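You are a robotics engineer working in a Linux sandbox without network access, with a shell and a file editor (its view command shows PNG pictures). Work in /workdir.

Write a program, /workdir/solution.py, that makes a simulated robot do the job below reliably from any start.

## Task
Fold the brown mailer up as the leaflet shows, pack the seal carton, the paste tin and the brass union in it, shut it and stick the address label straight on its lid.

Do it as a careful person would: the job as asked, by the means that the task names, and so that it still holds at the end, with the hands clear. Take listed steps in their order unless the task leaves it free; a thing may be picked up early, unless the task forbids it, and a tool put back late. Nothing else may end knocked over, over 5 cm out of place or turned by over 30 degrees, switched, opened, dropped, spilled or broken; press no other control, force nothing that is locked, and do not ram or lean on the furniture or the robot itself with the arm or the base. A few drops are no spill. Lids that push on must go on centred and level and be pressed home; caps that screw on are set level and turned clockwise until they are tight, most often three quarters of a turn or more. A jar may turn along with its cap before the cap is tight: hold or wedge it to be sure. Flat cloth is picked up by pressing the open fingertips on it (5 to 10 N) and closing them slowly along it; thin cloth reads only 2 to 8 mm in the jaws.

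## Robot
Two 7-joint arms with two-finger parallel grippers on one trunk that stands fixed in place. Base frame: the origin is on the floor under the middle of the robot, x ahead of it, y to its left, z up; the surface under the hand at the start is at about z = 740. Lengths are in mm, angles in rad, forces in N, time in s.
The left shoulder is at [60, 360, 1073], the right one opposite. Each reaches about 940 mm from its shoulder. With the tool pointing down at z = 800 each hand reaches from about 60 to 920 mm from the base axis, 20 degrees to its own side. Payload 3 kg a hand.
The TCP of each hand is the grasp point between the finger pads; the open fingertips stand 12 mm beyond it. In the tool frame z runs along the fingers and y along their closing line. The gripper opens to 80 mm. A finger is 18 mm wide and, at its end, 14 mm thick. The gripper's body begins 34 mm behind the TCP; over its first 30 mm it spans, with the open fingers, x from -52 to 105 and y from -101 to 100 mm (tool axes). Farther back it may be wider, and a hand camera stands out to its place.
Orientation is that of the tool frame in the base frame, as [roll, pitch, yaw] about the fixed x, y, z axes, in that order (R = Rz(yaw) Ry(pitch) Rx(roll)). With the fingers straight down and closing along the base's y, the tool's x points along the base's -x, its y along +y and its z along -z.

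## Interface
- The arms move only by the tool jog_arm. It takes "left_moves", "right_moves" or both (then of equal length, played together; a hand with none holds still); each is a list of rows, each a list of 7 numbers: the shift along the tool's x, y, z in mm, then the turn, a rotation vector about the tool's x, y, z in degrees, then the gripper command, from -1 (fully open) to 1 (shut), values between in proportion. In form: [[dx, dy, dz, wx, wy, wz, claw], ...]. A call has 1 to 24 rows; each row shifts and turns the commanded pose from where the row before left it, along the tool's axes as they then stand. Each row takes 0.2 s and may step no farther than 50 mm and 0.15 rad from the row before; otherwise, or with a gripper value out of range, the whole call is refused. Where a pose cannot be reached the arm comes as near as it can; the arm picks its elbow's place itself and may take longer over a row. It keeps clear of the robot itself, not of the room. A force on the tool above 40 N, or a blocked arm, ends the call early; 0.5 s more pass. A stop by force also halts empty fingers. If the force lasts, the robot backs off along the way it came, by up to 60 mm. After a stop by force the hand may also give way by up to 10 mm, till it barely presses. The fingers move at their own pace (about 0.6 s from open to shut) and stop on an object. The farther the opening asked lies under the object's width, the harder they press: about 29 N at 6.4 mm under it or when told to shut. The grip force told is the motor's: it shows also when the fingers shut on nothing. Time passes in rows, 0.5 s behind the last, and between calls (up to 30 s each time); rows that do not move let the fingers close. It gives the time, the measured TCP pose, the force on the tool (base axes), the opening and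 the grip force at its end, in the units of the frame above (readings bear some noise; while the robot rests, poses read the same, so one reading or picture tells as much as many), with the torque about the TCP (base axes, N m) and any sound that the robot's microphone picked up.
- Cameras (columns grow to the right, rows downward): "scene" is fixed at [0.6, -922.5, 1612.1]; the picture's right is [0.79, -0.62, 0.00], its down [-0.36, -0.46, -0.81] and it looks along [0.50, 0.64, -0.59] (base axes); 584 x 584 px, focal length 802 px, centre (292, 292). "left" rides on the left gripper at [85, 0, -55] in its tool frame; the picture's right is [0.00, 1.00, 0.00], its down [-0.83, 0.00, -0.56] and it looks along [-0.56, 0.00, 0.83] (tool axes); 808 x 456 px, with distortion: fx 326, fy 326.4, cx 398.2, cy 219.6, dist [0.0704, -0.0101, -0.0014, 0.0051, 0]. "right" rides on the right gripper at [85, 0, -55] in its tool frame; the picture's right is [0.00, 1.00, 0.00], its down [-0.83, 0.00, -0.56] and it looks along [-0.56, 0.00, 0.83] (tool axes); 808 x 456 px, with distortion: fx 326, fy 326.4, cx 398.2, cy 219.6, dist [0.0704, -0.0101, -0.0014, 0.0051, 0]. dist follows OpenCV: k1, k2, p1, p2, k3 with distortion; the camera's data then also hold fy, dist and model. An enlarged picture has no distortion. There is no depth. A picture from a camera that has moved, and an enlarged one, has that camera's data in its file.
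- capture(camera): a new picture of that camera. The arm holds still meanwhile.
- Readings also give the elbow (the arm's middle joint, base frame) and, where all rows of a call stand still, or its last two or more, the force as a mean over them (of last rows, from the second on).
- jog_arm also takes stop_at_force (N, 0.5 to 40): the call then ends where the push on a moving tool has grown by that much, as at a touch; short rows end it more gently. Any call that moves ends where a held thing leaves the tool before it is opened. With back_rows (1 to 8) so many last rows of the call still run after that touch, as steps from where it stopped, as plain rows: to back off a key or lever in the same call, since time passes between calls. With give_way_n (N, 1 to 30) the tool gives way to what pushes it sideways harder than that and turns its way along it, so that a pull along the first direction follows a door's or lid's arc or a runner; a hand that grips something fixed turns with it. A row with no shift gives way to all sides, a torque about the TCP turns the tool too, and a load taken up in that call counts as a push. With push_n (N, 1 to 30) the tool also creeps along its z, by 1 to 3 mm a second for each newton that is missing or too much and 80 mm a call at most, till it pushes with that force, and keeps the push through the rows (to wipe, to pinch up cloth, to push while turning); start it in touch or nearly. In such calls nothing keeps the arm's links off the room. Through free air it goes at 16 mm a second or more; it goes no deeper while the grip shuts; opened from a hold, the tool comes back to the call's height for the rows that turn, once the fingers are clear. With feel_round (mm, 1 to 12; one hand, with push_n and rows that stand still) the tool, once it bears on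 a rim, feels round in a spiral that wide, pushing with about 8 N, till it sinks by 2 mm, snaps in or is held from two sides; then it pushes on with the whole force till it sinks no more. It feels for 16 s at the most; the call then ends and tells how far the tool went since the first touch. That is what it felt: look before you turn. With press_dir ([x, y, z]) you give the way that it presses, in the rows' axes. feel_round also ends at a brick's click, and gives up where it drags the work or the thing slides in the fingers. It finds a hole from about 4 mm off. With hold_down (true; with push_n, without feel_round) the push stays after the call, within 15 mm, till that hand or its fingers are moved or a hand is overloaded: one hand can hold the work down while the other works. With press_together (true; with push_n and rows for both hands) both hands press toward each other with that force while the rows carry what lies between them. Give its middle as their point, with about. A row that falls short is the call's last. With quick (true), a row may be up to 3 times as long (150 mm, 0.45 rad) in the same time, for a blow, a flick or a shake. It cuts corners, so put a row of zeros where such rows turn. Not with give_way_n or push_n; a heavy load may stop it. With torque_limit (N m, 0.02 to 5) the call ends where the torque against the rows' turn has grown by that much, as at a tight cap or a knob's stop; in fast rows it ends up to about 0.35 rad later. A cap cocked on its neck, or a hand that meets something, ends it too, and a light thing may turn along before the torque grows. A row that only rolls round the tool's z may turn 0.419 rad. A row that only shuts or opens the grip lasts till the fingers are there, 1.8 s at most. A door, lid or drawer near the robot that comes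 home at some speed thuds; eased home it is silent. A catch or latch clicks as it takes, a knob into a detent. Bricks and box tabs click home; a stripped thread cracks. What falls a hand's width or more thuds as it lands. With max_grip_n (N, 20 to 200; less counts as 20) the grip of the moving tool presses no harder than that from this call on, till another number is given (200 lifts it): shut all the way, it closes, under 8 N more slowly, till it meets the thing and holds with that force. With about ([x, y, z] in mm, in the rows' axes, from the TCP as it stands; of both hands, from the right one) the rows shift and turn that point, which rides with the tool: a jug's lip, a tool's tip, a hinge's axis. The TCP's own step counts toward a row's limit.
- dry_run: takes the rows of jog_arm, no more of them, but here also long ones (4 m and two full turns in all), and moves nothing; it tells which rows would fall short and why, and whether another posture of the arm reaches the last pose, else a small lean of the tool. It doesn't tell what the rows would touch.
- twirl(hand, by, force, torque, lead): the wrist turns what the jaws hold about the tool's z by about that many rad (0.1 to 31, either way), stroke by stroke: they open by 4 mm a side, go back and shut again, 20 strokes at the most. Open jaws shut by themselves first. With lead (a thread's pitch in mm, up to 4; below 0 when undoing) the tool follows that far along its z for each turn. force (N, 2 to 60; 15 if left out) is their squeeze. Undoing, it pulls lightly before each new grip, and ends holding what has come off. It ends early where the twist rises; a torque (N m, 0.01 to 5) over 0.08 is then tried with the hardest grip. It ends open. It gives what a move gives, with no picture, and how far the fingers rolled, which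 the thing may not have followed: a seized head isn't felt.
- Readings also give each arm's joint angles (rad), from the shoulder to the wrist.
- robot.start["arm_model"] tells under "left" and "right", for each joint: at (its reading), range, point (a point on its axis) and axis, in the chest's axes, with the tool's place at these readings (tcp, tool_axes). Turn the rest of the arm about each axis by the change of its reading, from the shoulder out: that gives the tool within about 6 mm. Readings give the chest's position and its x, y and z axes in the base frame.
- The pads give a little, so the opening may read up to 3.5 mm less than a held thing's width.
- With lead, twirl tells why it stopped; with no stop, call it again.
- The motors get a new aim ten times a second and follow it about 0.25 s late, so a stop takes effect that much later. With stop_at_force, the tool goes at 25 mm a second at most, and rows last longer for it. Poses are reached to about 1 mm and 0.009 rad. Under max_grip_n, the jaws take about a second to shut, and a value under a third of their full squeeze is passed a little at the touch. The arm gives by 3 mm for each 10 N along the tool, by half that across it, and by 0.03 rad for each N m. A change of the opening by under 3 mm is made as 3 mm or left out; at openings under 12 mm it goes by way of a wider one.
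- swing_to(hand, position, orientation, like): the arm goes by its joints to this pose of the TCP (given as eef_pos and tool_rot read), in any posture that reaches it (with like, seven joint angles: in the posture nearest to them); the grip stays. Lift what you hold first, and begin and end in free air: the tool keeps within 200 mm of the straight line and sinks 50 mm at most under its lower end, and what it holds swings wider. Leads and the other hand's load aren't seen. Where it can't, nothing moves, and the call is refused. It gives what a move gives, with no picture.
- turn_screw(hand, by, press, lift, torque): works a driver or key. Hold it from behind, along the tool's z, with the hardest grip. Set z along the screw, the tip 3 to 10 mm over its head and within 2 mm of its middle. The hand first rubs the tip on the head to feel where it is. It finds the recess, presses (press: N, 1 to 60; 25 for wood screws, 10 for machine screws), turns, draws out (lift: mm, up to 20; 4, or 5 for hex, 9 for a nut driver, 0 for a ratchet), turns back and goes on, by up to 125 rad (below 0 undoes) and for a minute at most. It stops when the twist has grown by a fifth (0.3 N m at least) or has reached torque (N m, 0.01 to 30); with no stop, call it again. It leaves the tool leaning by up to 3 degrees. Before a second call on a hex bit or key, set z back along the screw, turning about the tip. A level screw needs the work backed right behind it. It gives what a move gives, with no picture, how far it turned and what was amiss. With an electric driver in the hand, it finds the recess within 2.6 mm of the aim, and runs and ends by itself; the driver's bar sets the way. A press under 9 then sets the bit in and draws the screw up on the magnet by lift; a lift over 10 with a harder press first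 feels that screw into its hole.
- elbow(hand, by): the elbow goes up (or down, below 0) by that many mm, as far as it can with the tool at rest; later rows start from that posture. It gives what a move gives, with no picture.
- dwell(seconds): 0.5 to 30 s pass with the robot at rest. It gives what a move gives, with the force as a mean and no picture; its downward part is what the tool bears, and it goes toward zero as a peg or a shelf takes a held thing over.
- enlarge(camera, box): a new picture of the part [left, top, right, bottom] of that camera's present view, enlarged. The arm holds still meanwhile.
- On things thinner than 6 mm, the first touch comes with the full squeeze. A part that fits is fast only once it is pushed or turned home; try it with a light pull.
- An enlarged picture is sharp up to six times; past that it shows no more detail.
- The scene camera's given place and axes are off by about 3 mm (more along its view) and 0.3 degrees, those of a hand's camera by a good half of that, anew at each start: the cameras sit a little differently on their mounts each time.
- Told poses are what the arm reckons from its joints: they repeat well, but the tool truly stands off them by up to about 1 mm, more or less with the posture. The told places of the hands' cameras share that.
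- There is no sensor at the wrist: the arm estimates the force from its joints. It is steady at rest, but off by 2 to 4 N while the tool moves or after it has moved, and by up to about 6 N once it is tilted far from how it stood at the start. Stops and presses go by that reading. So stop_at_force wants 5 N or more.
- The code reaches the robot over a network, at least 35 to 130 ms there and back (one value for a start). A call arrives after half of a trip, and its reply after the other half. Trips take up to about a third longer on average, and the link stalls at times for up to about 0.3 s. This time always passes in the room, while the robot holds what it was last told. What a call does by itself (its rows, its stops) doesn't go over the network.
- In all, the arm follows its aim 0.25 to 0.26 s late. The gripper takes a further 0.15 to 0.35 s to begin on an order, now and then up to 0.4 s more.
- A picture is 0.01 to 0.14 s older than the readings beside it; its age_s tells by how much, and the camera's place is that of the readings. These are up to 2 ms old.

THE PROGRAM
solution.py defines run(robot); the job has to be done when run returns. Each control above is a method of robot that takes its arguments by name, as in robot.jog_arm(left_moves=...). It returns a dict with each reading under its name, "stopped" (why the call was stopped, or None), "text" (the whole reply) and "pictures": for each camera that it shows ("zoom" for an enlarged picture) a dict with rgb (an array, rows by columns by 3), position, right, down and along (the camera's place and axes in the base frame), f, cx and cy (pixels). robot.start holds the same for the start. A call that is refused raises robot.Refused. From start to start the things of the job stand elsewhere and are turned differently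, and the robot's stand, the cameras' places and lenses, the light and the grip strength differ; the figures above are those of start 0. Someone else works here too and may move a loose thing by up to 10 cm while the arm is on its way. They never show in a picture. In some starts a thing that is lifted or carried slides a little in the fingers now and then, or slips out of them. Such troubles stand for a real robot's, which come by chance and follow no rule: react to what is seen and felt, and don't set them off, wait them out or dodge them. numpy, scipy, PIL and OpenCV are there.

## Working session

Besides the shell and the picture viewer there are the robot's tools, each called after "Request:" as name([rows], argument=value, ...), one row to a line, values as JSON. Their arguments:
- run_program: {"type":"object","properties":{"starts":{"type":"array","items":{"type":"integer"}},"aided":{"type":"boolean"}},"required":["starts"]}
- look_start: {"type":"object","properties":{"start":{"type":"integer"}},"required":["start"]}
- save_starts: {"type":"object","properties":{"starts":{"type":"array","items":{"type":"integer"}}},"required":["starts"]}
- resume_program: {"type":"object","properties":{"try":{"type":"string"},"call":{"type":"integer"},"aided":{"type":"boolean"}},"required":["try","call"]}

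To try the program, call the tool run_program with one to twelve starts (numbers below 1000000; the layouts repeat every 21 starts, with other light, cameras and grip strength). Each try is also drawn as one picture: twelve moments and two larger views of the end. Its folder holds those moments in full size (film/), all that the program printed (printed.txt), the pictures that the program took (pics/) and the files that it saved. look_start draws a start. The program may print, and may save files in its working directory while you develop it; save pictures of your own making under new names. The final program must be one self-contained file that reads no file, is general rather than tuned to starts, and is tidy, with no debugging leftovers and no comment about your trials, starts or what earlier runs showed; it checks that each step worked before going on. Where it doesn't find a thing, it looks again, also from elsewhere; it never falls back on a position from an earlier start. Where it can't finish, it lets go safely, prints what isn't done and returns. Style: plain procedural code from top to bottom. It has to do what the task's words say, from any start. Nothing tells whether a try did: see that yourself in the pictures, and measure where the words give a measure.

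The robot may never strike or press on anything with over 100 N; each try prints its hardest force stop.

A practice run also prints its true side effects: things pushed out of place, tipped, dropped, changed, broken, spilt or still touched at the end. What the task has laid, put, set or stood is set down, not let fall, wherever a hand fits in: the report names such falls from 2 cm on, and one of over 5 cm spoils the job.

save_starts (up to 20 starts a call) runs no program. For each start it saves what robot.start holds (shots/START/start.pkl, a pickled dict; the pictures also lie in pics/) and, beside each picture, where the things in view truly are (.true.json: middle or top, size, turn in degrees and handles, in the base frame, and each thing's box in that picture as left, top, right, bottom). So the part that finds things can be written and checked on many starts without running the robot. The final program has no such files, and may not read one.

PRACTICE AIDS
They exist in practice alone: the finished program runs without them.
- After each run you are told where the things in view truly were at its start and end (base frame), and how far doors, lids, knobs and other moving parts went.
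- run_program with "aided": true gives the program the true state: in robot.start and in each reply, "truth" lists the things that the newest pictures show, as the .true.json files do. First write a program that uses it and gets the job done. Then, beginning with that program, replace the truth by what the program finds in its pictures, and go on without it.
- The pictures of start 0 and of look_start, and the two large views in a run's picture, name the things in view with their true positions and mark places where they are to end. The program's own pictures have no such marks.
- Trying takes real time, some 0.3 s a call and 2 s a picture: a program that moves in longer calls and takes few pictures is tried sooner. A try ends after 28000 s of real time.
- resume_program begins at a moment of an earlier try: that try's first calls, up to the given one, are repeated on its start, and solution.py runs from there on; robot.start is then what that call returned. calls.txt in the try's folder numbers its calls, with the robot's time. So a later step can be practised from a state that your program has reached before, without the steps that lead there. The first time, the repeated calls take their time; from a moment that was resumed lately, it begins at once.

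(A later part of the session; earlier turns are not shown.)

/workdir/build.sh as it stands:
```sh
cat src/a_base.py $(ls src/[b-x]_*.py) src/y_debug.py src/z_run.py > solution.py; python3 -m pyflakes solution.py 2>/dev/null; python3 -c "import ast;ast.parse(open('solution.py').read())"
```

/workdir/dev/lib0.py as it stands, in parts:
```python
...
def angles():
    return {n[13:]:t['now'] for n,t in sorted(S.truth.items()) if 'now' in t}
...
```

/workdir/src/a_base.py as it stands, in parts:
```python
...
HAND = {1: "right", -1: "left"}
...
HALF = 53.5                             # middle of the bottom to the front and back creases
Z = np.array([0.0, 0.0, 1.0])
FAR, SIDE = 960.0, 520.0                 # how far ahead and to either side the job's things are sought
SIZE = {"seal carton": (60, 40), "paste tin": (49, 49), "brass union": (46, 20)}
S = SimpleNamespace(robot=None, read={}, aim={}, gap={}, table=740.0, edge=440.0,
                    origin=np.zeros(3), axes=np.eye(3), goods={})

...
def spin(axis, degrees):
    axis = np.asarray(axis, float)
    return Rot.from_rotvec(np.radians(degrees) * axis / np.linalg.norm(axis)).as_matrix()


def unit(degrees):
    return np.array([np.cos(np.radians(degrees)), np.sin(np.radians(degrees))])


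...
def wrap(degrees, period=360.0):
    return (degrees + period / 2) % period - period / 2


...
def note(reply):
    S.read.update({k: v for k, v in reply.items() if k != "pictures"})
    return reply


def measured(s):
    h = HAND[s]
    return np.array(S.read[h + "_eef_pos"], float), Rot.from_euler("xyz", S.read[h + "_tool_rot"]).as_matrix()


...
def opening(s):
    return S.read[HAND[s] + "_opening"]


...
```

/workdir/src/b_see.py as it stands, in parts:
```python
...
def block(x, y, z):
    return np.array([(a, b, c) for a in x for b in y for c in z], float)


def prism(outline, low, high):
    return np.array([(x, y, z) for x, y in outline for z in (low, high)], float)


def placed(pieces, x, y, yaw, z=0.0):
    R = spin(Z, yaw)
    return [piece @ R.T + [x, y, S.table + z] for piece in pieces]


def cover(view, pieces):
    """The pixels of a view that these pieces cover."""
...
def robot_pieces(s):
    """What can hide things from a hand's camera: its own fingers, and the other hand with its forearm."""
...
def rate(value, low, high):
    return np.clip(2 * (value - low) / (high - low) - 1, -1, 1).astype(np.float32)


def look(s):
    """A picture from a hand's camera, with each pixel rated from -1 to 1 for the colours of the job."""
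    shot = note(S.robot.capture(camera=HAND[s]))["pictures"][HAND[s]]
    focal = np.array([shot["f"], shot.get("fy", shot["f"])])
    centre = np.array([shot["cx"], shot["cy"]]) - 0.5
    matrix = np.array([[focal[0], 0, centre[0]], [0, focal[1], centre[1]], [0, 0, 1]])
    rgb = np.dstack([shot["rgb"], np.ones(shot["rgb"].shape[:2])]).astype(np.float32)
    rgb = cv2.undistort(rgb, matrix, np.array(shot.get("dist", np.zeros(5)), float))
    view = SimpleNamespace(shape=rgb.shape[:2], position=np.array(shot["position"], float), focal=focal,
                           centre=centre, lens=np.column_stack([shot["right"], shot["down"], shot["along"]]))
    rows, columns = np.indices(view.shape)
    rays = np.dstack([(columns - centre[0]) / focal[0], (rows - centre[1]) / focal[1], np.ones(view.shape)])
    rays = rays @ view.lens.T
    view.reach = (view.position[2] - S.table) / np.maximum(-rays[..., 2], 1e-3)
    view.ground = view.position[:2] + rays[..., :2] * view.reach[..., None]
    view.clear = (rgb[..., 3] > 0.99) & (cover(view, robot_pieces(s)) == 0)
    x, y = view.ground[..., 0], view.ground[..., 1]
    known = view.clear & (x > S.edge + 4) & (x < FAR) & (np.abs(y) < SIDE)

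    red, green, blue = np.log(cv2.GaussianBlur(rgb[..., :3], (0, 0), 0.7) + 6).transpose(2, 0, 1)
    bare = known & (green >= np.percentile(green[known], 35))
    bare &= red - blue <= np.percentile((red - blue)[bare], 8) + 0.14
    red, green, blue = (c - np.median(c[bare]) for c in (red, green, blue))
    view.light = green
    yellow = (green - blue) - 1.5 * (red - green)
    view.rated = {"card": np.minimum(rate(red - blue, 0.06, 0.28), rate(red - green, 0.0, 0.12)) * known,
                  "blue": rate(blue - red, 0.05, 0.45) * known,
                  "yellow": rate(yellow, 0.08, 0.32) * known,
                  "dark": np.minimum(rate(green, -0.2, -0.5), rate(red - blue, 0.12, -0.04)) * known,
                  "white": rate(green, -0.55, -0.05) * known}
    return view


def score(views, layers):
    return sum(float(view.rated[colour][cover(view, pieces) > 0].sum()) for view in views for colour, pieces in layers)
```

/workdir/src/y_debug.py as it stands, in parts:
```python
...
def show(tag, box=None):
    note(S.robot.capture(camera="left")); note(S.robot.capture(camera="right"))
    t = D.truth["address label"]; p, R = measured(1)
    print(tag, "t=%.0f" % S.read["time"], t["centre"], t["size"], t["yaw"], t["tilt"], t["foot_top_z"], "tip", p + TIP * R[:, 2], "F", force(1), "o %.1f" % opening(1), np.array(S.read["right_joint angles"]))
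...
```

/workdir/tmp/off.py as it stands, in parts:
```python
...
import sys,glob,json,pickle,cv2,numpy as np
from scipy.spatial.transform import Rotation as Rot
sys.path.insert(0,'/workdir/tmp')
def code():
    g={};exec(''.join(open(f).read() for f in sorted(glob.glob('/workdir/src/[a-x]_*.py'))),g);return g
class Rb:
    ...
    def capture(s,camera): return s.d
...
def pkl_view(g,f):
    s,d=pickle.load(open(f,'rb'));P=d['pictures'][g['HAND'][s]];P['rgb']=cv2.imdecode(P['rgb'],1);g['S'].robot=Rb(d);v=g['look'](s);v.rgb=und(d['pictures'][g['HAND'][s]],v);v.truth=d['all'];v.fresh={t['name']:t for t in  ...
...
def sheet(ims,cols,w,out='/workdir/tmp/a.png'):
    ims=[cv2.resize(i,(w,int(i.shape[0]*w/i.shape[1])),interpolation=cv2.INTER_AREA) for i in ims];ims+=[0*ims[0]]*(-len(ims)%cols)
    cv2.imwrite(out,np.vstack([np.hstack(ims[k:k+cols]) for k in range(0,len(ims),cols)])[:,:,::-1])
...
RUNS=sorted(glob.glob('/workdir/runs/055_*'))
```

View /workdir/tmp/a.png

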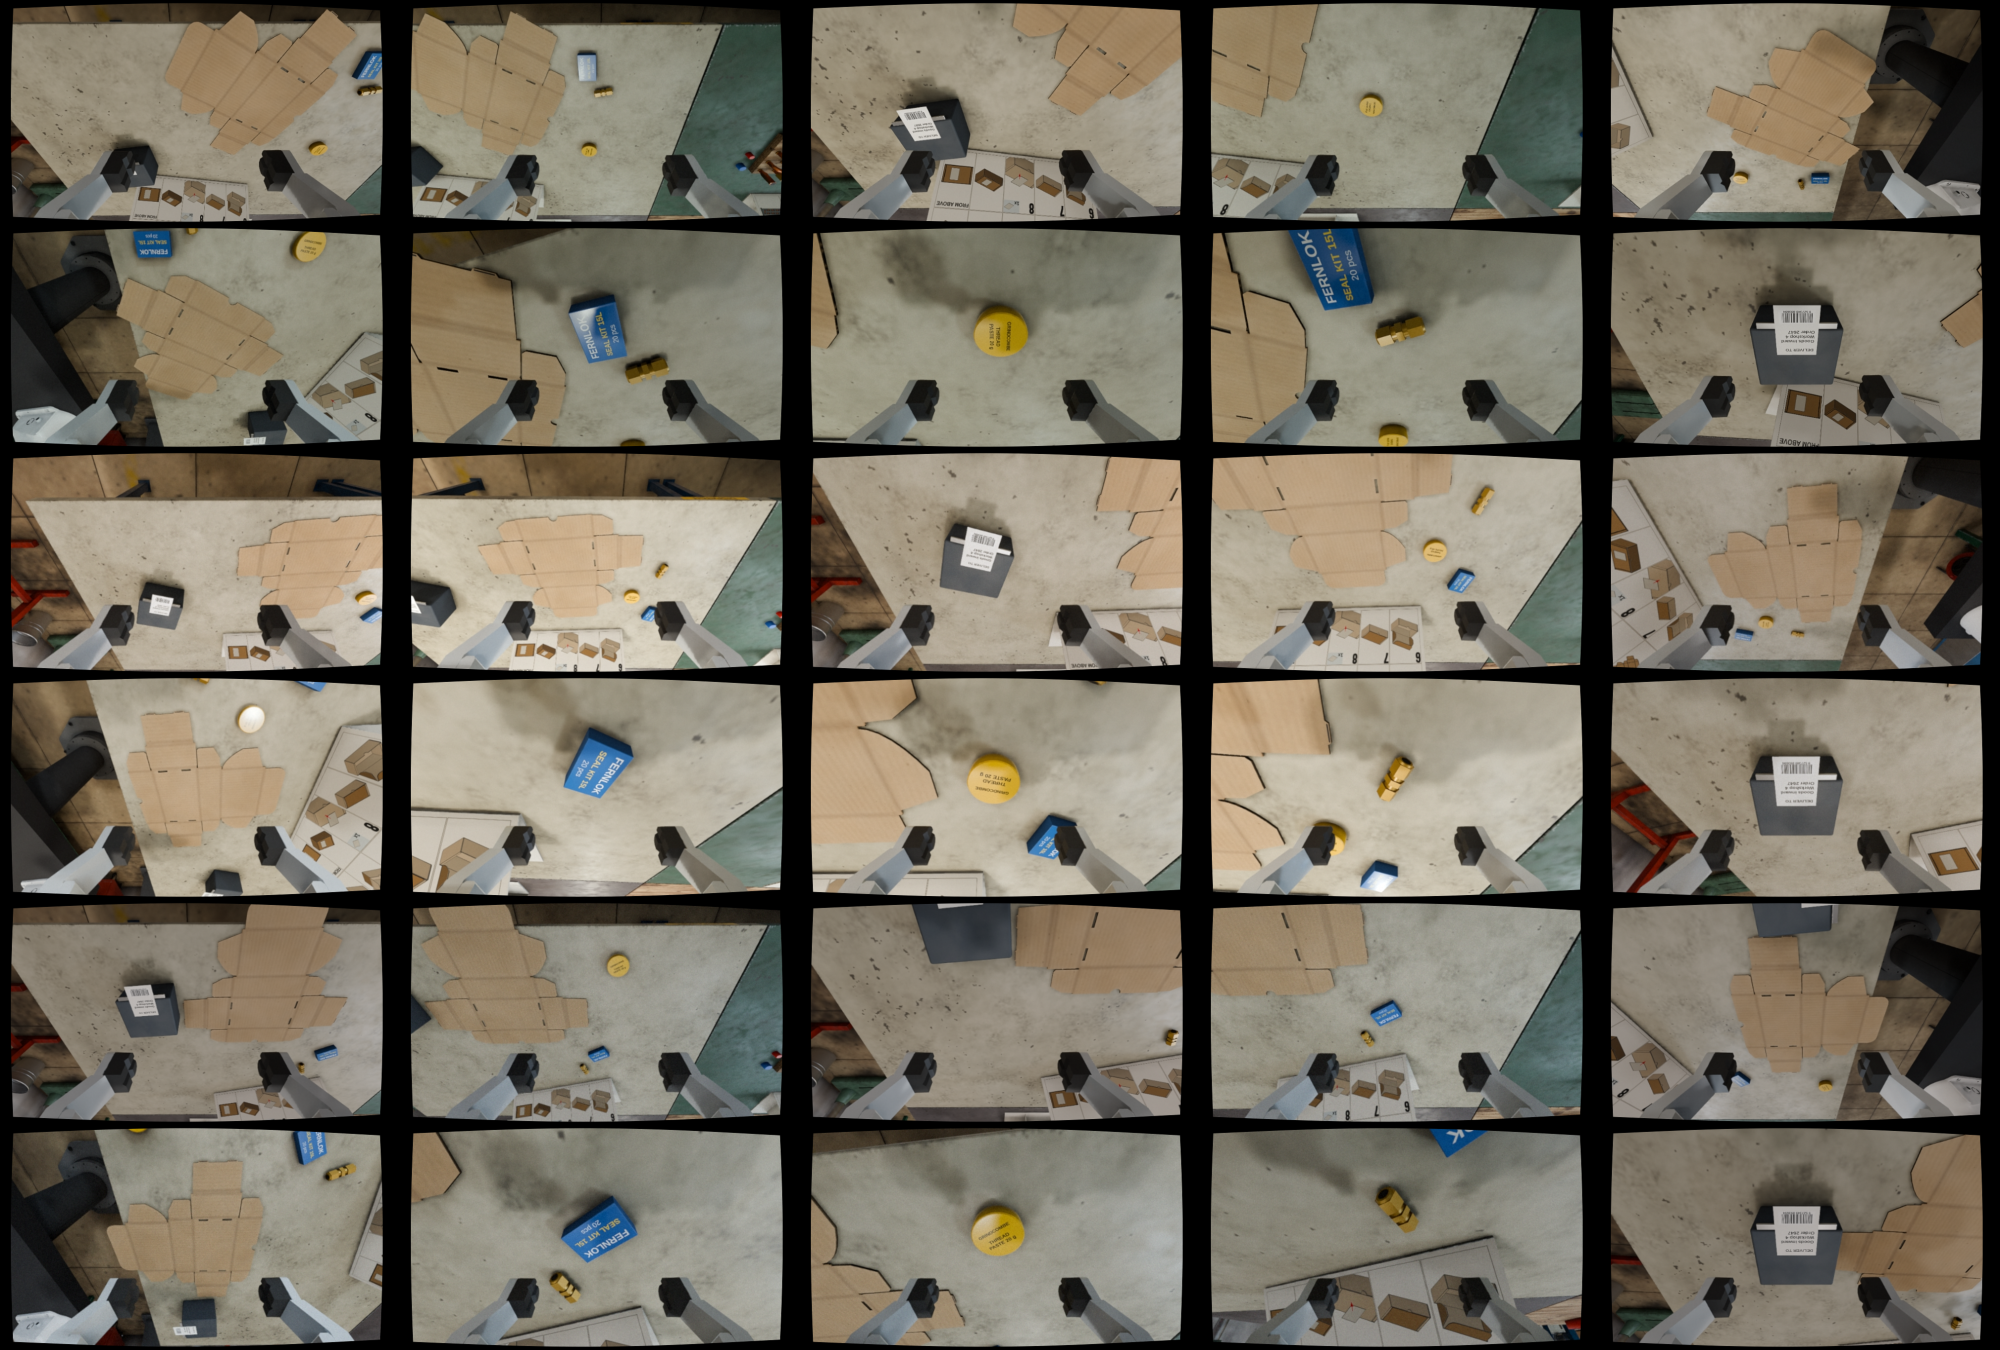

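```bash
cd /workdir/tmp; rm -f a.png; cat > v3.py <<'E'
from off import *
g=code();g['S'].edge=490;ims=[]
for r in RUNS:
  for k in (2,5):
    v=pkl_view(g,f'{r}/v{k:03d}.pkl');m=v.truth['brown mailer']
    L=cv2.GaussianBlur(v.rgb.astype(np.float32),(0,0),.7)
    x,y=v.ground[...,0],v.ground[...,1];known=v.clear&(x>495)&(x<900)&(abs(y)<500)
    inner=g['cover'](v,g['placed']([g['block']((-200,200),(-45,45),(3,)),g['block']((-75,75),(-105,255),(3,))],*m['centre'][:2],m['yaw']))>0
    outer=g['cover'](v,g['placed']([g['block']((-225,225),(-120,275),(3,))],*m['centre'][:2],m['yaw']))>0
    a=L[...,0]-L[...,1];G=L[...,1];im=np.full((200,256,3),255,np.uint8);im[150]=180;im[::30,:5]=0
    for sel,c in((known&~outer,(0,0,0)),(known&inner,(255,0,0))):
        im[np.clip(150-a[sel][::11]*3,0,199).astype(int),G[sel][::11].astype(int)]=c
    im[:,0]=0;im[0]=0;ims.append(im)
sheet(ims,6,256)
E
python3 v3.py
```

```text
(no output)
```

View /workdir/tmp/a.png

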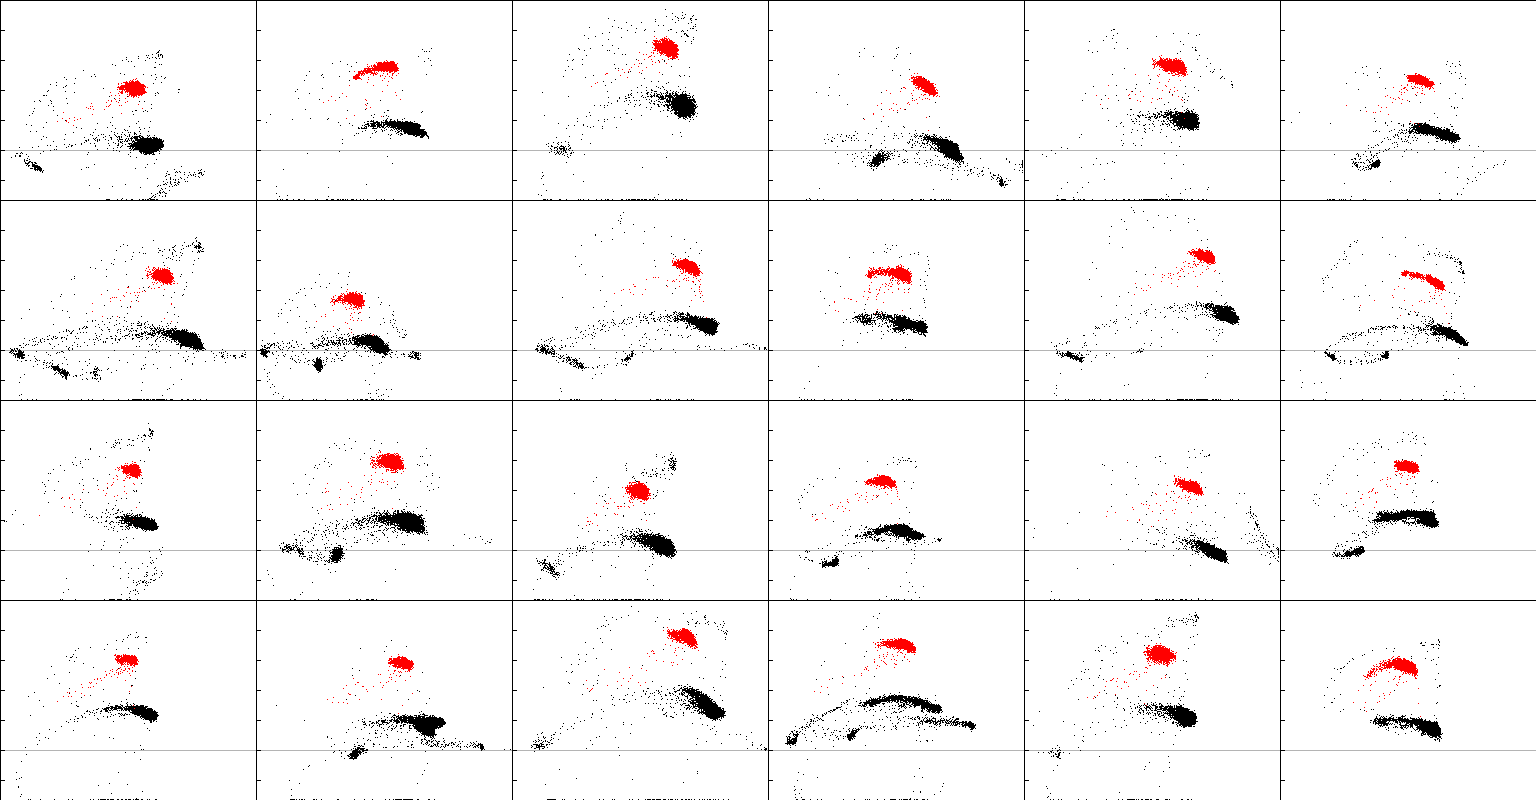

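```bash
cd /workdir; python3 - <<'E'
s=open('src/b_see.py').read()
s=s[:s.index("def look(s):")]
s+='''def look(s):
    """A picture from a hand's camera, with each pixel rated from -1 to 1 for the colours of the job."""
    shot = note(S.robot.capture(camera=HAND[s]))["pictures"][HAND[s]]
    focal = np.array([shot["f"], shot.get("fy", shot["f"])])
    centre = np.array([shot["cx"], shot["cy"]]) - 0.5
    matrix = np.array([[focal[0], 0, centre[0]], [0, focal[1], centre[1]], [0, 0, 1]])
    rgb = np.dstack([shot["rgb"], np.ones(shot["rgb"].shape[:2])]).astype(np.float32)
    rgb = cv2.undistort(rgb, matrix, np.array(shot.get("dist", np.zeros(5)), float))
    view = SimpleNamespace(shape=rgb.shape[:2], position=np.array(shot["position"], float), focal=focal,
                           centre=centre, lens=np.column_stack([shot["right"], shot["down"], shot["along"]]))
    rows, columns = np.indices(view.shape)
    rays = np.dstack([(columns - centre[0]) / focal[0], (rows - centre[1]) / focal[1], np.ones(view.shape)])
    rays = rays @ view.lens.T
    reach = (view.position[2] - S.table) / np.maximum(-rays[..., 2], 1e-3)
    view.ground = view.position[:2] + rays[..., :2] * reach[..., None]
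    view.clear = (rgb[..., 3] > 0.99) & (cover(view, robot_pieces(s)) == 0)
    x, y = view.ground[..., 0], view.ground[..., 1]
    view.known = view.clear & (x > S.edge + 4) & (x < FAR) & (np.abs(y + 45) < SIDE)

    red, green, blue = cv2.GaussianBlur(rgb[..., :3], (0, 0), 0.7).transpose(2, 0, 1) + 6
    warm = (red - green) / np.clip(green / 105, 0.35, 1)
    bare = view.known & (green >= np.percentile(green[view.known], 35))
    bare &= warm <= np.percentile(warm[bare], 10) + 9
    warm -= np.median(warm[bare])
    red, green, blue = (np.log(c / np.median(c[bare])) for c in (red, green, blue))
    view.light = green
    glare = rate(green, 0.1, 0.25) / 2 - 0.5
    yellow = np.minimum(rate((green - blue) - (red - green), 0.08, 0.32), rate(red - blue, 0.1, 0.4))
    view.rated = {"card": np.minimum(rate(warm, 5, 16), -yellow),
                  "blue": np.maximum(rate(blue - red, 0.1, 0.55), glare),
                  "yellow": np.maximum(yellow, glare),
                  "dark": np.minimum(rate(green, -0.2, -0.55), rate(red - blue, 0.12, -0.04)),
                  "white": rate(green, -0.6, -0.1)}
    view.rated = {colour: rated * view.known for colour, rated in view.rated.items()}
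    return view


def score(views, layers):
    return sum(float(np.vdot(view.rated[colour], cover(view, pieces).astype(np.float32)))
               for view in views for colour, pieces in layers)


def match(views, colour, pieces):
    """How much of what these pieces cover has their colour, from -1 to 1."""
    seen = sum(np.count_nonzero(cover(view, pieces) & view.known) for view in views)
    return score(views, [(colour, pieces)]) / (seen + 30)


def fit(views, layers, guesses, steps):
    """The numbers, starting from the best of some guesses, with which a thing's layers match the views best."""
    def misfit(numbers):
        return -score(views, layers(*numbers))

    best = np.array(min(guesses, key=misfit), float)
    for size in (1.0, -0.4):
        simplex = np.vstack([best, best + size * np.diag(steps)])
        best = minimize(misfit, best, method="Nelder-Mead",
                        options={"initial_simplex": simplex, "xatol": 0.15, "fatol": 5, "maxfev": 70 * len(steps)}).x
    return best


def patches(views, colour, height, count):
    """Where the largest patches of a colour lie, taken at some height over the table."""
    found = []
    for view in views:
        mask = cv2.morphologyEx((view.rated[colour] > 0.2).astype(np.uint8), cv2.MORPH_OPEN, np.ones((3, 3)))
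        _, labels, stats, _ = cv2.connectedComponentsWithStats(mask)
        for k in 1 + np.argsort(-stats[1:, cv2.CC_STAT_AREA])[:count]:
            ground = view.ground[labels == k]
            spot = (ground.min(0) + ground.max(0)) / 2
            found.append(spot + (view.position[:2] - spot) * height / (view.position[2] - S.table))
    return found


def mailer(folds):
    """The mailer's panels in its own frame, with its creases at these angles."""
    def both(*half):
        return [*half, *[(-x, y) for x, y in half]]

    panels = [("bottom", None, (0, 1), 0, both((93.3, -HALF), (93.3, HALF))),
              ("front", "bottom", (0, -1), HALF, both((90, -HALF), (90, -112.5))),
              ("back", "bottom", (0, 1), HALF, both((90, HALF), (90, 111.8))),
              ("lid", "back", (0, 1), 111.8, both((82, 111.8), (82, 215.2))),
              ("tuck", "lid", (0, 1), 215.2, both((77, 215.2), (77, 249), (71, 260.5), (59, 266.5)))]
    ear = np.array([(90, 56.5), (90, 109.5), (114, 108), (139.5, 94), (139.5, 58)])
    wing = np.array([(82, 114), (82, 208.5), (131, 191), (131, 157), (115, 135), (105, 124), (95, 117)])
    for s, side in HAND.items():
        def strip(*corners):
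            return [(s * x, k * y) for x, y in corners for k in (1, -1)]

        panels += [(side + " front ear", "front", (s, 0), 90, ear * (s, -1)),
                   (side + " back ear", "back", (s, 0), 90, ear * (s, 1)),
                   (side + " wing", "lid", (s, 0), 82, wing * (s, 1)),
                   (side + " outer", "bottom", (s, 0), 93.3, strip((93.3, 55), (151.2, 55))),
                   (side + " top", side + " outer", (s, 0), 151.2, strip((151.2, 55), (158.1, 55))),
                   (side + " inner", side + " top", (s, 0), 158.1, strip((158.1, 51), (215.5, 48)))]
    frames, pieces = {None: (np.eye(3), np.zeros(3))}, []
    for name, parent, (x, y), distance, outline in panels:
        R, shift = frames[parent]
        T = spin((y, -x, 0), folds[name]) if name in folds else np.eye(3)
        crease = np.array([x * distance, y * distance, 1.5])
        frames[name] = R, shift = R @ T, shift + R @ (crease - T @ crease)
        pieces.append(prism(outline, 0, 3) @ R.T + shift)
    return pieces


def find_edge(views):
    """How far ahead the table begins: where the dark floor gives way to its pale top."""
    steps = []
    for view in views:
        x, y = view.ground[..., 0], view.ground[..., 1]
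        for strip in range(-450, 450, 50):
            near = view.clear & (y >= strip) & (y < strip + 50) & (x >= 350) & (x < 590)
            bins = ((x[near] - 350) // 3).astype(int)
            count = np.bincount(bins, minlength=80)
            light = np.bincount(bins, np.clip(view.light[near], -0.8, 0), 80) / np.maximum(count, 1)
            light[count == 0] = np.nan
            rise = np.nan_to_num(np.convolve(light, [1, 1, 1, -1, -1, -1], "valid") / 3)
            if rise.max() > 0.25:
                steps.append(350 + 3 * (rise.argmax() + 3))
    return float(np.median(steps)) if len(steps) > 5 else None


def good_pieces(name):
    long, short = np.array(SIZE[name]) / 2
    if name == "paste tin":
        return [prism([long * unit(a) for a in range(0, 360, 20)], 0, 17)]
    if name == "brass union":
        return [np.array([(x, *(9.4 * unit(a) + (0, 8.5))) for x in (-long, long) for a in range(0, 360, 60)])]
    return [block((-long, long), (-short, short), (0, 17))]


def find_goods(views):
    """The goods that these views show, each with its spot and its turn. The tin is struck from the views once
    it is found, for the union has its colour and would fit inside it."""
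    found = {}
    for name, colour in (("seal carton", "blue"), ("paste tin", "yellow"), ("brass union", "yellow")):
        shape = good_pieces(name)
        guesses = [(*spot, yaw) for spot in patches(views, colour, 10, 3) for yaw in range(0, 180, 30)]
        if guesses:
            pose = fit(views, lambda *pose: [(colour, placed(shape, *pose))], guesses, (5, 5, 12))
            quality = match(views, colour, placed(shape, *pose))
            if quality > 0.15:
                found[name] = pose[:2], pose[2], quality
                for view in views:
                    view.rated[colour][cover(view, placed([1.15 * shape[0] - Z], *pose)) > 0] = -1
    return found


def find_label(views):
    """The middle of the label on its feeder, and the heading from its free end to its stuck end."""
    feeder = [block((-13, 105), (-60, 60), (0, 75))]
    stuck = [block((-5, 37), (-27, 27), (75,))]

    def layers(*pose):
        return [("dark", placed(feeder, *pose))] + [("white", placed(stuck, *pose))] * 2

    guesses = [(*(spot - 46 * unit(yaw)), yaw) for spot in patches(views, "dark", 50, 2) for yaw in range(-60, 61, 20)]
    if guesses:
        pose = fit(views, layers, guesses, (10, 10, 8))
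        return pose, match(views, "dark", placed(feeder, *pose)), match(views, "white", placed(stuck, *pose))
'''
open('src/b_see.py','w').write(s)
s=open('src/a_base.py').read()
s=s.replace("from scipy.spatial","from scipy.optimize import minimize\nfrom scipy.spatial").replace("960.0, 520.0 ","960.0, 565.0 ")
open('src/a_base.py','w').write(s)
E
cd tmp; cat > v4.py <<'E'
from off import *
import time
np.set_printoptions(precision=1,suppress=True,linewidth=200)
g=code();S=g['S'];globals().update({k:v for k,v in g.items() if not k.startswith('__')})
for r in RUNS[int(sys.argv[1])::2]:
    S.edge=520;V=[pkl_view(g,f'{r}/v{k:03d}.pkl') for k in (1,2)];S.edge=find_edge(V)
    V=[pkl_view(g,f'{r}/v{k:03d}.pkl') for k in range(1,11)];T=V[-1].truth
    m=T['brown mailer'];tp=np.array([*m['centre'][:2],m['yaw']]);flat=mailer({});L=lambda *p:[('card',placed(flat,*p))]
    t=time.time();p=fit(V[:2],L,[(*(s-45*unit(y+90)),y) for s in patches(V[:2],'card',0,1) for y in range(0,360,15)],(25,25,8));dt=time.time()-t
    e=lambda p,tp,per=360:np.array([*(p-tp)[:2],wrap((p-tp)[2],per)])
    print(r[-2:],'edge',S.edge,'blank',e(p,tp),'%.2f %.1fs'%(match(V[:2],'card',placed(flat,*p)),dt),'over',e(fit(V[4:6],L,[p],(4,4,2)),tp),'single',*[e(fit([V[k]],L,[p],(4,4,2)),tp) for k in (0,1,4,5)])
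    G=find_goods(V[:4]);out=''
    for k,n in enumerate(SIZE):
        tp=np.array([*T[n]['centre'][:2],T[n]['yaw']]);H=find_goods([V[6+k]])
        for F in (G,H): out+=' %s'%n[:5]+(' %s %.2f'%(e(np.r_[F[n][0],F[n][1]],tp,180)[:2 if k==1 else 3],F[n][2]) if n in F else ' NONE')
    print('   ',out)
    f=T['address label'];tp=np.array([*f['centre'][:2],f['yaw']+90])
    print('    label',*['%s %.2f %.2f'%(e(p,tp),a,b) for p,a,b in (find_label(V[:4]),find_label(V[9:]))])
E
(python3 v4.py 0 > o0.txt 2>&1 & python3 v4.py 1 > o1.txt 2>&1; wait); cat o0.txt o1.txt
```

```text
21 edge 428.0 blank [-0.6 -0.1 -0.3] 0.95 0.2s over [ 1.6 -1.2  0. ] single [-2.2 -2.5 -0. ] [1.5 3.3 0.1] [ 0.8 -2.2  0.2] [2.1 0.1 0.1]
     seal  [-0.7  2.6 -4.6] 0.37 seal  [ 1.5  3.9 -0.5] 0.60 paste [1.7 4.4] 0.77 paste [1.3 4.4] 0.95 brass [-3.7  3.8 -6. ] 0.22 brass [ 0.   4.1 -1.3] 0.67
    label [ 0.9 -1.3 -0.3] 0.40 0.96 [-0.6 -1.  -0.1] 0.10 0.99
23 edge 428.0 blank [0.4 1.6 0.5] 0.94 0.2s over [-0.6  0.8 -0.2] single [1.5 2.3 0.2] [0.9 0.2 0.9] [-1.5  2.8  0.4] [0.9 0.3 0.1]
     seal  [-1.9  0.5  0.2] 0.72 seal  [-0.3 -0.3  0.3] 0.71 paste [-1.   0.6] 0.65 paste [0.3 0.3] 0.93 brass NONE brass [-0.1 -0.4 -1. ] 0.64
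    label [0.9 1.7 2.6] 0.37 0.99 [0.4 2.6 0.1] -0.05 0.99
28 edge 479.0 blank [0.2 0.8 0.4] 0.92 0.2s over [-1.1  0.5  0.8] single [3.  4.  0.6] [-1.6 -1.8 -0.2] [-0.2  2.6  0.6] [-3.8 -1.8  0.3]
     seal  [-1.3 -2.8 -1.4] 0.60 seal  [-0.6 -2.6  0.4] 0.72 paste [-2.8 -3.8] 0.19 paste [-1.8 -3.2] 0.55 brass [-0.2 -4.6 -2.1] 0.36 brass [-0.1 -3.4 -0.4] 0.33
    label [ 1.8  0.2 -1.7] 0.20 0.95 [ 2.2 -0.4  0.1] 0.07 0.99
33 edge 428.0 blank [-1.3 -0.8 -0.4] 0.94 0.2s over [-1.2  0.2  0.2] single [-1.   0.5 -0.4] [-1.7 -5.1 -0.6] [-0.1  0.9 -0.1] [-2.2 -0.6 -0. ]
     seal  [-1.2  0.5 -0.2] 0.57 seal  [-1.8 -1.   0.5] 0.68 paste NONE paste [-1.4 -1.7] 0.73 brass [-107.2   18.2   52.8] 0.23 brass [-1.  -1.3 -0.2] 0.61
    label [-1.2 -0.7  5.7] 0.42 0.93 [-0.5  0.1 -0.5] 0.11 0.97
36 edge 428.0 blank [ 0.2  0.4 -0.3] 0.94 0.2s over [ 1.  -0.9 -0.5] single [-1.1  1.4 -0.2] [ 3.1 -1.   0.1] [-0.2 -0.  -0.2] [ 1.8 -1.  -0.4]
     seal  [ 3.   0.7 -0.3] 0.60 seal  [2.6 0.2 0.5] 0.88 paste [-3.8  2.5] 0.18 paste [ 1.7 -0.1] 0.80 brass [1.6 0.3 1.5] 0.21 brass [ 2.3 -0.1 -0.3] 0.83
    label [-2.3 -1.7  1.7] 0.60 0.97 [-0.6 -0.2  0.2] -0.01 0.99
38 edge 479.0 blank [2.3 0.7 0.1] 0.96 0.2s over [ 0.6  0.1 -0.1] single [2.6 1.7 0.2] [2.3 0.6 0. ] [-0.2  1.9  0.1] [ 1.3 -2.9  0.3]
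     seal  [2.  2.6 0.4] 0.72 seal  [1.5 1.7 1. ] 0.82 paste [2.2 1.4] 0.75 paste [1.6 1.1] 0.97 brass [0.4 1.7 0.3] 0.61 brass [1.9 1.7 0. ] 0.68
    label [14.1  0.8  0.7] 0.29 0.70 [ 5.5  1.  -0.3] -0.12 0.96
22 edge 428.0 blank [ 0.8  0.9 -0.3] 0.95 0.2s over [-0.5 -1.8 -0.1] single [-1.1  1.4 -0. ] [ 4.8 -1.3 -0.6] [-0.5 -0.8 -0. ] [-0.2 -5.7 -0.6]
     seal  [2.9 0.2 0.8] 0.65 seal  [ 3.9 -0.5 -1.1] 0.68 paste [1.4 1.5] 0.23 paste [ 2.6 -1.1] 0.66 brass [ 5.1 -1.7 -0.1] 0.17 brass NONE
    label [ 0.3 -1.8  1. ] 0.23 0.98 [ 2.1 -0.3  0.1] 0.09 0.98
27 edge 428.0 blank [-0.5 -0.1  0. ] 0.73 0.2s over [-3.  -1.1  0.1] single [-4.7 -1.3  0.1] [ 1.6  0.8 -0. ] [-3.1 -0.4  0.2] [-1.2 -2.1 -0.1]
     seal  [ 2.9  1.3 -1.5] 0.30 seal  [ 2.6  0.7 -0.9] 0.72 paste [1.  0.1] 0.70 paste [1.1 0.4] 0.64 brass [ 2.9  2.2 -0.2] 0.29 brass [ 1.8  2.1 -0.7] 0.61
    label [ 1.4 -0.4 -0.3] 0.33 0.99 [-0.8 -0.8  0.2] 0.10 0.99
30 edge 428.0 blank [ 1.7 -0.6  0.5] 0.95 0.2s over [-0.1 -0.9  0.6] single [ 0.8 -0.5  0.4] [ 2.5 -0.8  0.5] [-2.1 -0.2  1. ] [ 1.3 -1.6  0.5]
     seal  [2.4 1.9 0.8] 0.35 seal  [0.5 2.3 0. ] 0.67 paste [2.2 0.9] 0.24 paste [1.2 1.9] 0.66 brass [ 2.   2.1 -4.2] 0.27 brass [ 0.   2.5 -1.6] 0.63
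    label [ 1.2 -0.5  1.3] 0.27 0.98 [142.3  -8.3  59.1] -0.53 0.98
34 edge 428.0 blank [ 0.6 -1.   0.1] 0.91 0.2s over [-1.8 -2.  -0. ] single [-1.4 -0.2 -0. ] [ 2.1 -1.5  0.1] [-2.9  0.9  0.6] [-1.3 -3.5  0. ]
     seal  [ 0.6  0.1 -0. ] 0.76 seal  [0.7 0.7 1.1] 0.78 paste [ 0.6 -0.7] 0.87 paste [ 0.9 -0.2] 0.68 brass [0.6 0.5 1.9] 0.40 brass [ 2.   0.4 -0. ] 0.79
    label [-0.5  1.4 -0.1] 0.67 0.98 [-5.7  0.4 -0.1] 0.08 0.99
37 edge 428.0 blank [-0.7  0.2  0.4] 0.94 0.2s over [ 0.7  0.8 -0. ] single [-0.1 -0.3  0.6] [-3.2  0.5 -0.7] [-1.3  2.7  0.8] [ 1.6 -1.4 -0.1]
     seal  [ 0.5  2.  -0.1] 0.36 seal  [-0.   1.8 -0.1] 0.71 paste [-0.4  1.2] 0.39 paste [1.1 1.2] 0.93 brass [0.1 1.3 0.6] 0.69 brass [-1.3  3.  -1.6] 0.52
    label [-0.4  1.9  0.4] 0.21 0.99 [-2.7  1.6 -0. ] 0.09 0.99
41 edge 428.0 blank [ 0.7 -1.7  0. ] 0.96 0.2s over [-1.7 -1.   0.6] single [-1.7 -1.1  0.1] [ 2.4 -2.6 -0. ] [-1.1 -0.4  0.6] [-2.6 -1.8  0.2]
     seal  [ 2.1 -0.5  0.2] 0.72 seal  [ 2.  -1.7  0.1] 0.83 paste [1.3 0.2] 0.58 paste [ 2.1 -0.9] 0.96 brass [ 2.9  0.2 -0.4] 0.33 brass [2.7 0.1 0.1] 0.81
    label [-0.2 -1.2  0.8] 0.44 0.96 [ 1.1 -0.4 -0. ] 0.09 0.99
```

```bash
cd /workdir/tmp; rm -f a.png; cat > v5.py <<'E'
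from off import *
g=code();S=g['S'];globals().update({k:v for k,v in g.items() if not k.startswith('__')});ims=[]
for r in RUNS[0],RUNS[1],RUNS[4]:
    v=pkl_view(g,f'{r}/v004.pkl');p,R=measured(-1)
    big=cv2.resize(v.rgb,None,fx=4,fy=4,interpolation=cv2.INTER_CUBIC);big=(255*(big/255)**.6).astype(np.uint8)
    for k in(1,-1):
        P=block((-9,9),(k*39,k*53.3),(-9,12.3));q=(P@R.T+p-v.position)@v.lens;u=((q[:,:2]/q[:,2:]*v.focal+v.centre)+.5)*4-.5
        for a in range(8):
            for b in (1,2,4): cv2.line(big,tuple(u[a].round().astype(int)),tuple(u[a^b].round().astype(int)),(255,0,0),1)
    ims+=[big[290*4:400*4,160*4:290*4],big[290*4:400*4,510*4:640*4]]
sheet(ims,2,520)
E
python3 v5.py
```

```text
(no output)
```

View /workdir/tmp/a.png

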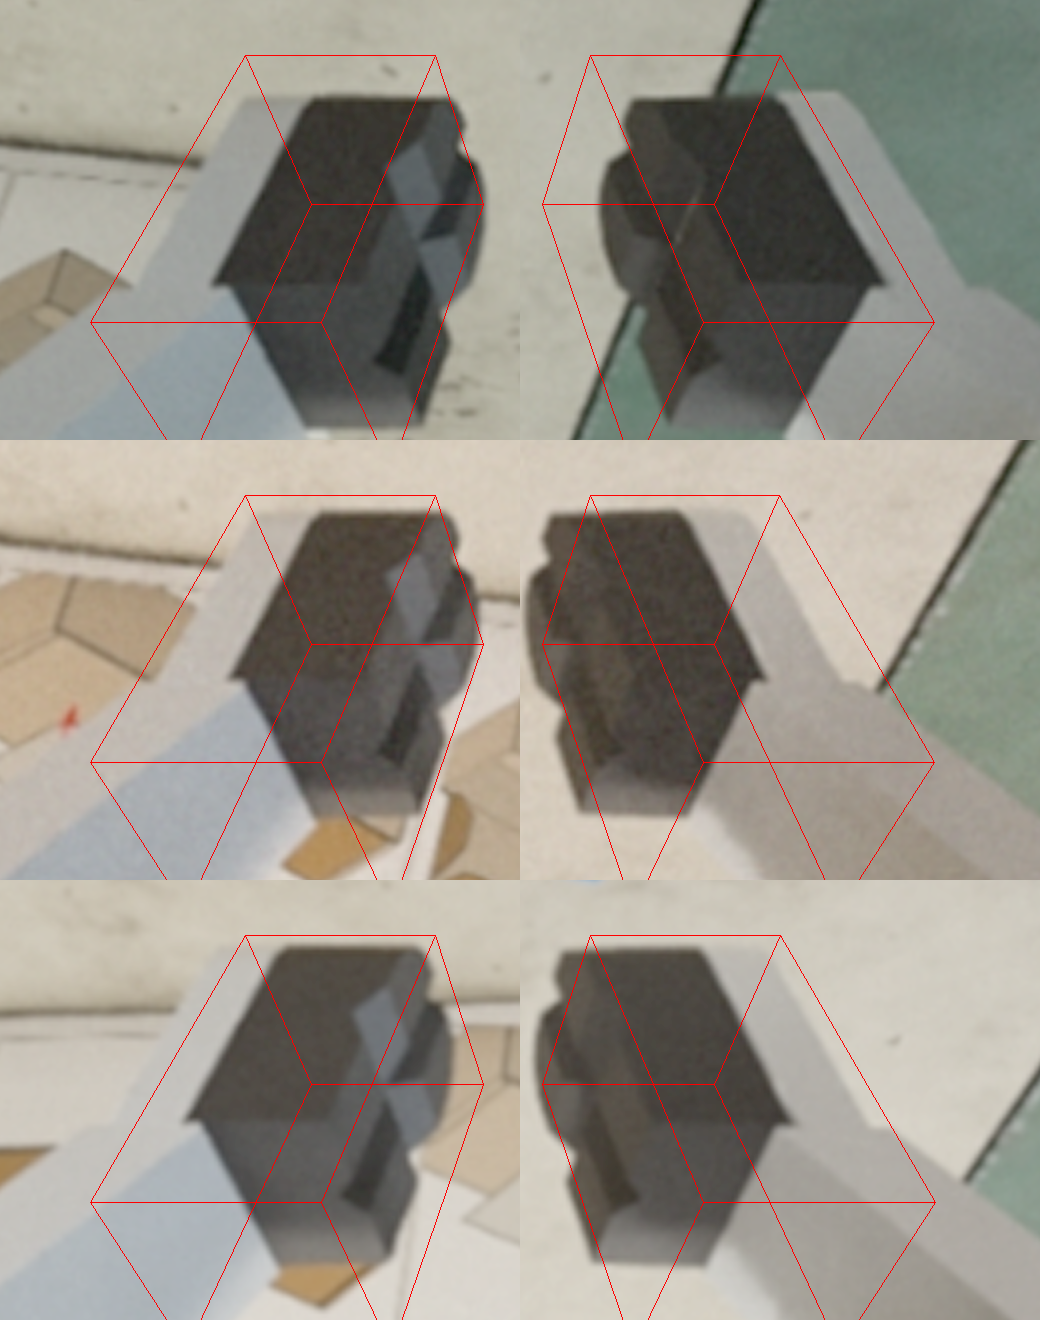

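```bash
cd /workdir; python3 - <<'E'
s=open('src/b_see.py').read()
s=s.replace('''position=np.array(shot["position"], float), focal=focal,
                           centre=centre, lens=np.column_stack([shot["right"], shot["down"], shot["along"]]))''','''focal=focal, centre=centre,
                           position=shot["position"] + measured(s)[1] @ S.mount[s],
                           lens=np.column_stack([shot["right"], shot["down"], shot["along"]]))''')
s=s.replace('''def patches(''','''def calibrate(s):
    """Measure how far a hand's camera sits off its told place, by where it sees the black finger pads."""
    view, (p, R), half = look(s), measured(s), opening(s) / 2
    view.rated["pad"] = rate(view.light, -0.3, -0.8)
    profile = [(-8.7, -7.5), (8.7, -7.5), (-8.7, 9.3), (8.7, 9.3), (-3, 12), (3, 12)]
    pads = [np.array([(x, k * y, z) for x, z in profile for y in (half + 0.4, half + 8.0)]) for k in (1, -1)]
    S.mount[s] += fit([view], lambda *shift: [("pad", [(pad - shift) @ R.T + p for pad in pads])],
                      [(0, 0, 0)], (2, 2, 2))


def patches(''')
open('src/b_see.py','w').write(s)
s=open('src/a_base.py').read()
s=s.replace("goods={})","goods={}, mount={s: np.zeros(3) for s in HAND})")
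open('src/a_base.py','w').write(s)
E
cd tmp; cat > v6.py <<'E'
from off import *
np.set_printoptions(precision=1,suppress=True,linewidth=200)
g=code();S=g['S'];globals().update({k:v for k,v in g.items() if not k.startswith('__')})
A=[];B=[]
for r in RUNS:
    S.edge=480 if r[-2:] in('28','38') else 428
    for s,ks in((1,(1,3,5)),(-1,(2,4,6))):
        ms=[]
        for k in ks:
            S.mount[s]=np.zeros(3);pkl_view(g,f'{r}/v{k:03d}.pkl');calibrate(s);ms.append(S.mount[s].copy())
        S.mount[s]=np.zeros(3);V=[];Rs=[]
        for k in ks: V.append(pkl_view(g,f'{r}/v{k:03d}.pkl'));Rs.append(measured(s)[1])
        m=V[0].truth['brown mailer'];tp=np.array([*m['centre'][:2],m['yaw']]);flat=mailer({});L=lambda *p:[('card',placed(flat,*p))]
        es=[]
        for v,R in zip(V[::2],Rs[::2]):
            e0=fit([v],L,[tp],(4,4,2))-tp;v.position=v.position+R@ms[0];e1=fit([v],L,[tp],(4,4,2))-tp;es+=[e0,e1];A.append(np.r_[e0,e1]);B.append(R.T@[*e1[:2],0])
        print(r[-2:],s,*ms,'|',*es)
print(np.sqrt((np.array(A)**2).mean(0)),np.mean(B,0))
E
python3 v6.py
```

```text
21 1 [-6.4 -0.4 -0.3] [-6.2 -0.2 -0.4] [-5.4  0.3 -0.7] | [-2.2 -2.4 -0. ] [ 4.7 -2.9 -0.3] [ 0.8 -2.1  0.2] [1.4 4.6 0.1]
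21 -1 [-3.4 -2.4  0.6] [-3.  -2.4  0.6] [-1.5 -3.5  2. ] | [ 1.4  3.4 -0. ] [ 4.6  1.2 -0. ] [ 2.1 -0.   0. ] [-0.1 -3.2  0.1]
22 1 [-6.2  0.4  3.2] [-6.   0.5  3.2] [-5.6  0.8  3.2] | [-0.8  1.5 -0.2] [ 3.9  0.2 -0.3] [-0.4 -0.7 -0. ] [-1.9  4.1  0.1]
22 -1 [ 1.   0.8 -5.6] [ 1.3  0.8 -5.5] [ 3.1 -0.2 -4.5] | [ 4.8 -1.4 -0.6] [ 6.5 -3.3 -0.4] [-0.3 -5.7 -0.6] [ 0.7 -6.1 -0.4]
23 1 [-3.3 -1.7 -1.8] [-2.8 -1.5 -1.8] [-2.5 -1.3 -1.6] | [1.5 2.5 0.2] [5.6 1.5 0.4] [-1.6  2.9  0.4] [-0.1  6.7  0.3]
23 -1 [-4.6 -0.7  0. ] [-4.7 -0.9  0.4] [-4.2 -1.1  1.4] | [-0.5 -0.9  0.4] [ 3.2 -1.5  0.2] [0.8 0.3 0.1] [-0.2 -4.4 -0. ]
27 1 [-4.   0.1 -0.6] [-3.7  0.  -0.7] [-2.7  0.9 -0.7] | [-5.2 -0.7  0.5] [-0.8 -1.   0.2] [-4.3 -0.4  0.3] [-4.2  3.7  0.3]
27 -1 [-1.  -0.5 -3. ] [-1.4 -0.4 -3.1] [ 1.7 -1.4 -2.8] | [ 1.6  0.8 -0. ] [ 4.9 -1.2 -0.2] [-1.3 -2.1 -0.1] [-0.9 -4.8 -0.1]
28 1 [-3.3  0.7  0.5] [-3.2  0.8  0.4] [-2.5  1.   0.3] | [3.  4.  0.6] [6.2 4.2 0.4] [-0.2  2.6  0.6] [-1.   5.6  0.6]
28 -1 [-2.4  1.5 -3.4] [-2.2  1.3 -3. ] [-0.7  0.8 -2.6] | [-1.6 -1.8 -0.2] [ 2.2 -1.4 -0.1] [-3.7 -1.8  0.3] [-2.2 -5.5  0.2]
30 1 [-3.   0.1 -2.3] [-2.7  0.  -2.3] [-2.4  0.6 -2.2] | [-0.3 -0.1  0.5] [5.3 0.7 0.4] [-1.3 -0.2  0.9] [-1.   3.5  0.7]
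30 -1 [-4.2 -0.7  0.6] [-4.  -0.9  0.4] [-2.2 -1.5  0.7] | [ 2.5 -0.8  0.5] [ 6.4 -1.4  0.5] [ 0.8 -1.3  0.7] [ 0.  -5.5  0.6]
33 1 [-4.9  0.8 -0.8] [-4.6  0.9 -0.6] [-4.1  1.3 -0.6] | [-1.4  0.6 -0.3] [ 4.   1.4 -0.3] [-0.2  1.2 -0. ] [-0.8  6.6 -0.1]
33 -1 [-4.6  1.9  0.8] [-4.3  2.   2.4] [-2.6  1.   1.2] | [-1.6 -5.1 -0.7] [ 2.5 -2.5 -0.6] [-2.  -0.7 -0.1] [-0.5 -5.1 -0.1]
34 1 [-3.6 -0.1 -1.5] [-3.3 -0.2 -1.3] [-2.9  0.2 -1.7] | [-1.1 -0.1 -0.1] [2.  0.5 0. ] [-3.   0.8  0.5] [-1.6  4.5  0.3]
34 -1 [-1.9 -1.2 -2.3] [-1.5 -1.2 -2.3] [-0.5 -1.7 -2. ] | [ 2.  -1.4  0.1] [ 5.  -4.2 -0. ] [-1.2 -3.5  0. ] [-2.5 -5.9  0.1]
36 1 [-6.6  0.9  0.6] [-6.4  0.9  0.5] [-6.4  1.   0.7] | [-1.   1.5 -0.1] [ 5.1  2.1 -0.2] [-0.1 -0.2 -0.2] [-1.1  6.1 -0.3]
36 -1 [-3.4 -0.2  1.9] [-3.6 -0.1  2. ] [-3.  -0.5  3. ] | [ 3.  -1.1  0.1] [5.6 0.1 0.1] [ 2.  -1.  -0.3] [ 2.2 -3.7 -0.2]
37 1 [-2.2  0.2 -2.6] [-1.5  0.5 -2.3] [-0.9  0.9 -2.4] | [-0.  -0.3  0.6] [3.6 0.3 0.5] [-1.4  2.6  0.7] [-0.6  5.3  0.5]
37 -1 [-3.6 -2.  -3.4] [-3.4 -2.  -3.3] [-2.1 -2.9 -2.8] | [-2.9  1.2 -0.4] [ 3.5 -2.7 -0.2] [ 1.6 -1.5 -0.1] [ 0.9 -5.7  0.2]
38 1 [-2.8 -0.5  0.7] [-2.9 -0.3  0.5] [-2.4 -0.   0.5] | [2.7 1.7 0.2] [5.4 1.1 0. ] [-0.2  1.9  0.1] [0.1 4.5 0.1]
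38 -1 [-2.8 -1.2  0.8] [-2.8 -1.3  0.7] [-0.3 -1.8  1.2] | [2.4 0.6 0. ] [ 4.7 -0.3 -0. ] [ 1.2 -2.8  0.3] [-0.1 -5.3  0.2]
41 1 [-4.9  0.3 -0.3] [-4.7  0.3 -0.2] [-4.2  0.8 -0.5] | [-1.5 -0.9  0.1] [ 3.5 -1.   0.2] [-1.1 -0.4  0.6] [-1.3  4.7  0.6]
41 -1 [-2.1  1.6  0.9] [-2.4  1.8  0.8] [-0.6  0.9  1.3] | [ 2.5 -2.7 -0.1] [ 4.1 -0.4  0. ] [-2.7 -2.   0.2] [-1.1 -3.4  0.1]
[2.1 2.  0.4 3.4 3.8 0.3] [-4.6 -0.   0. ]
```

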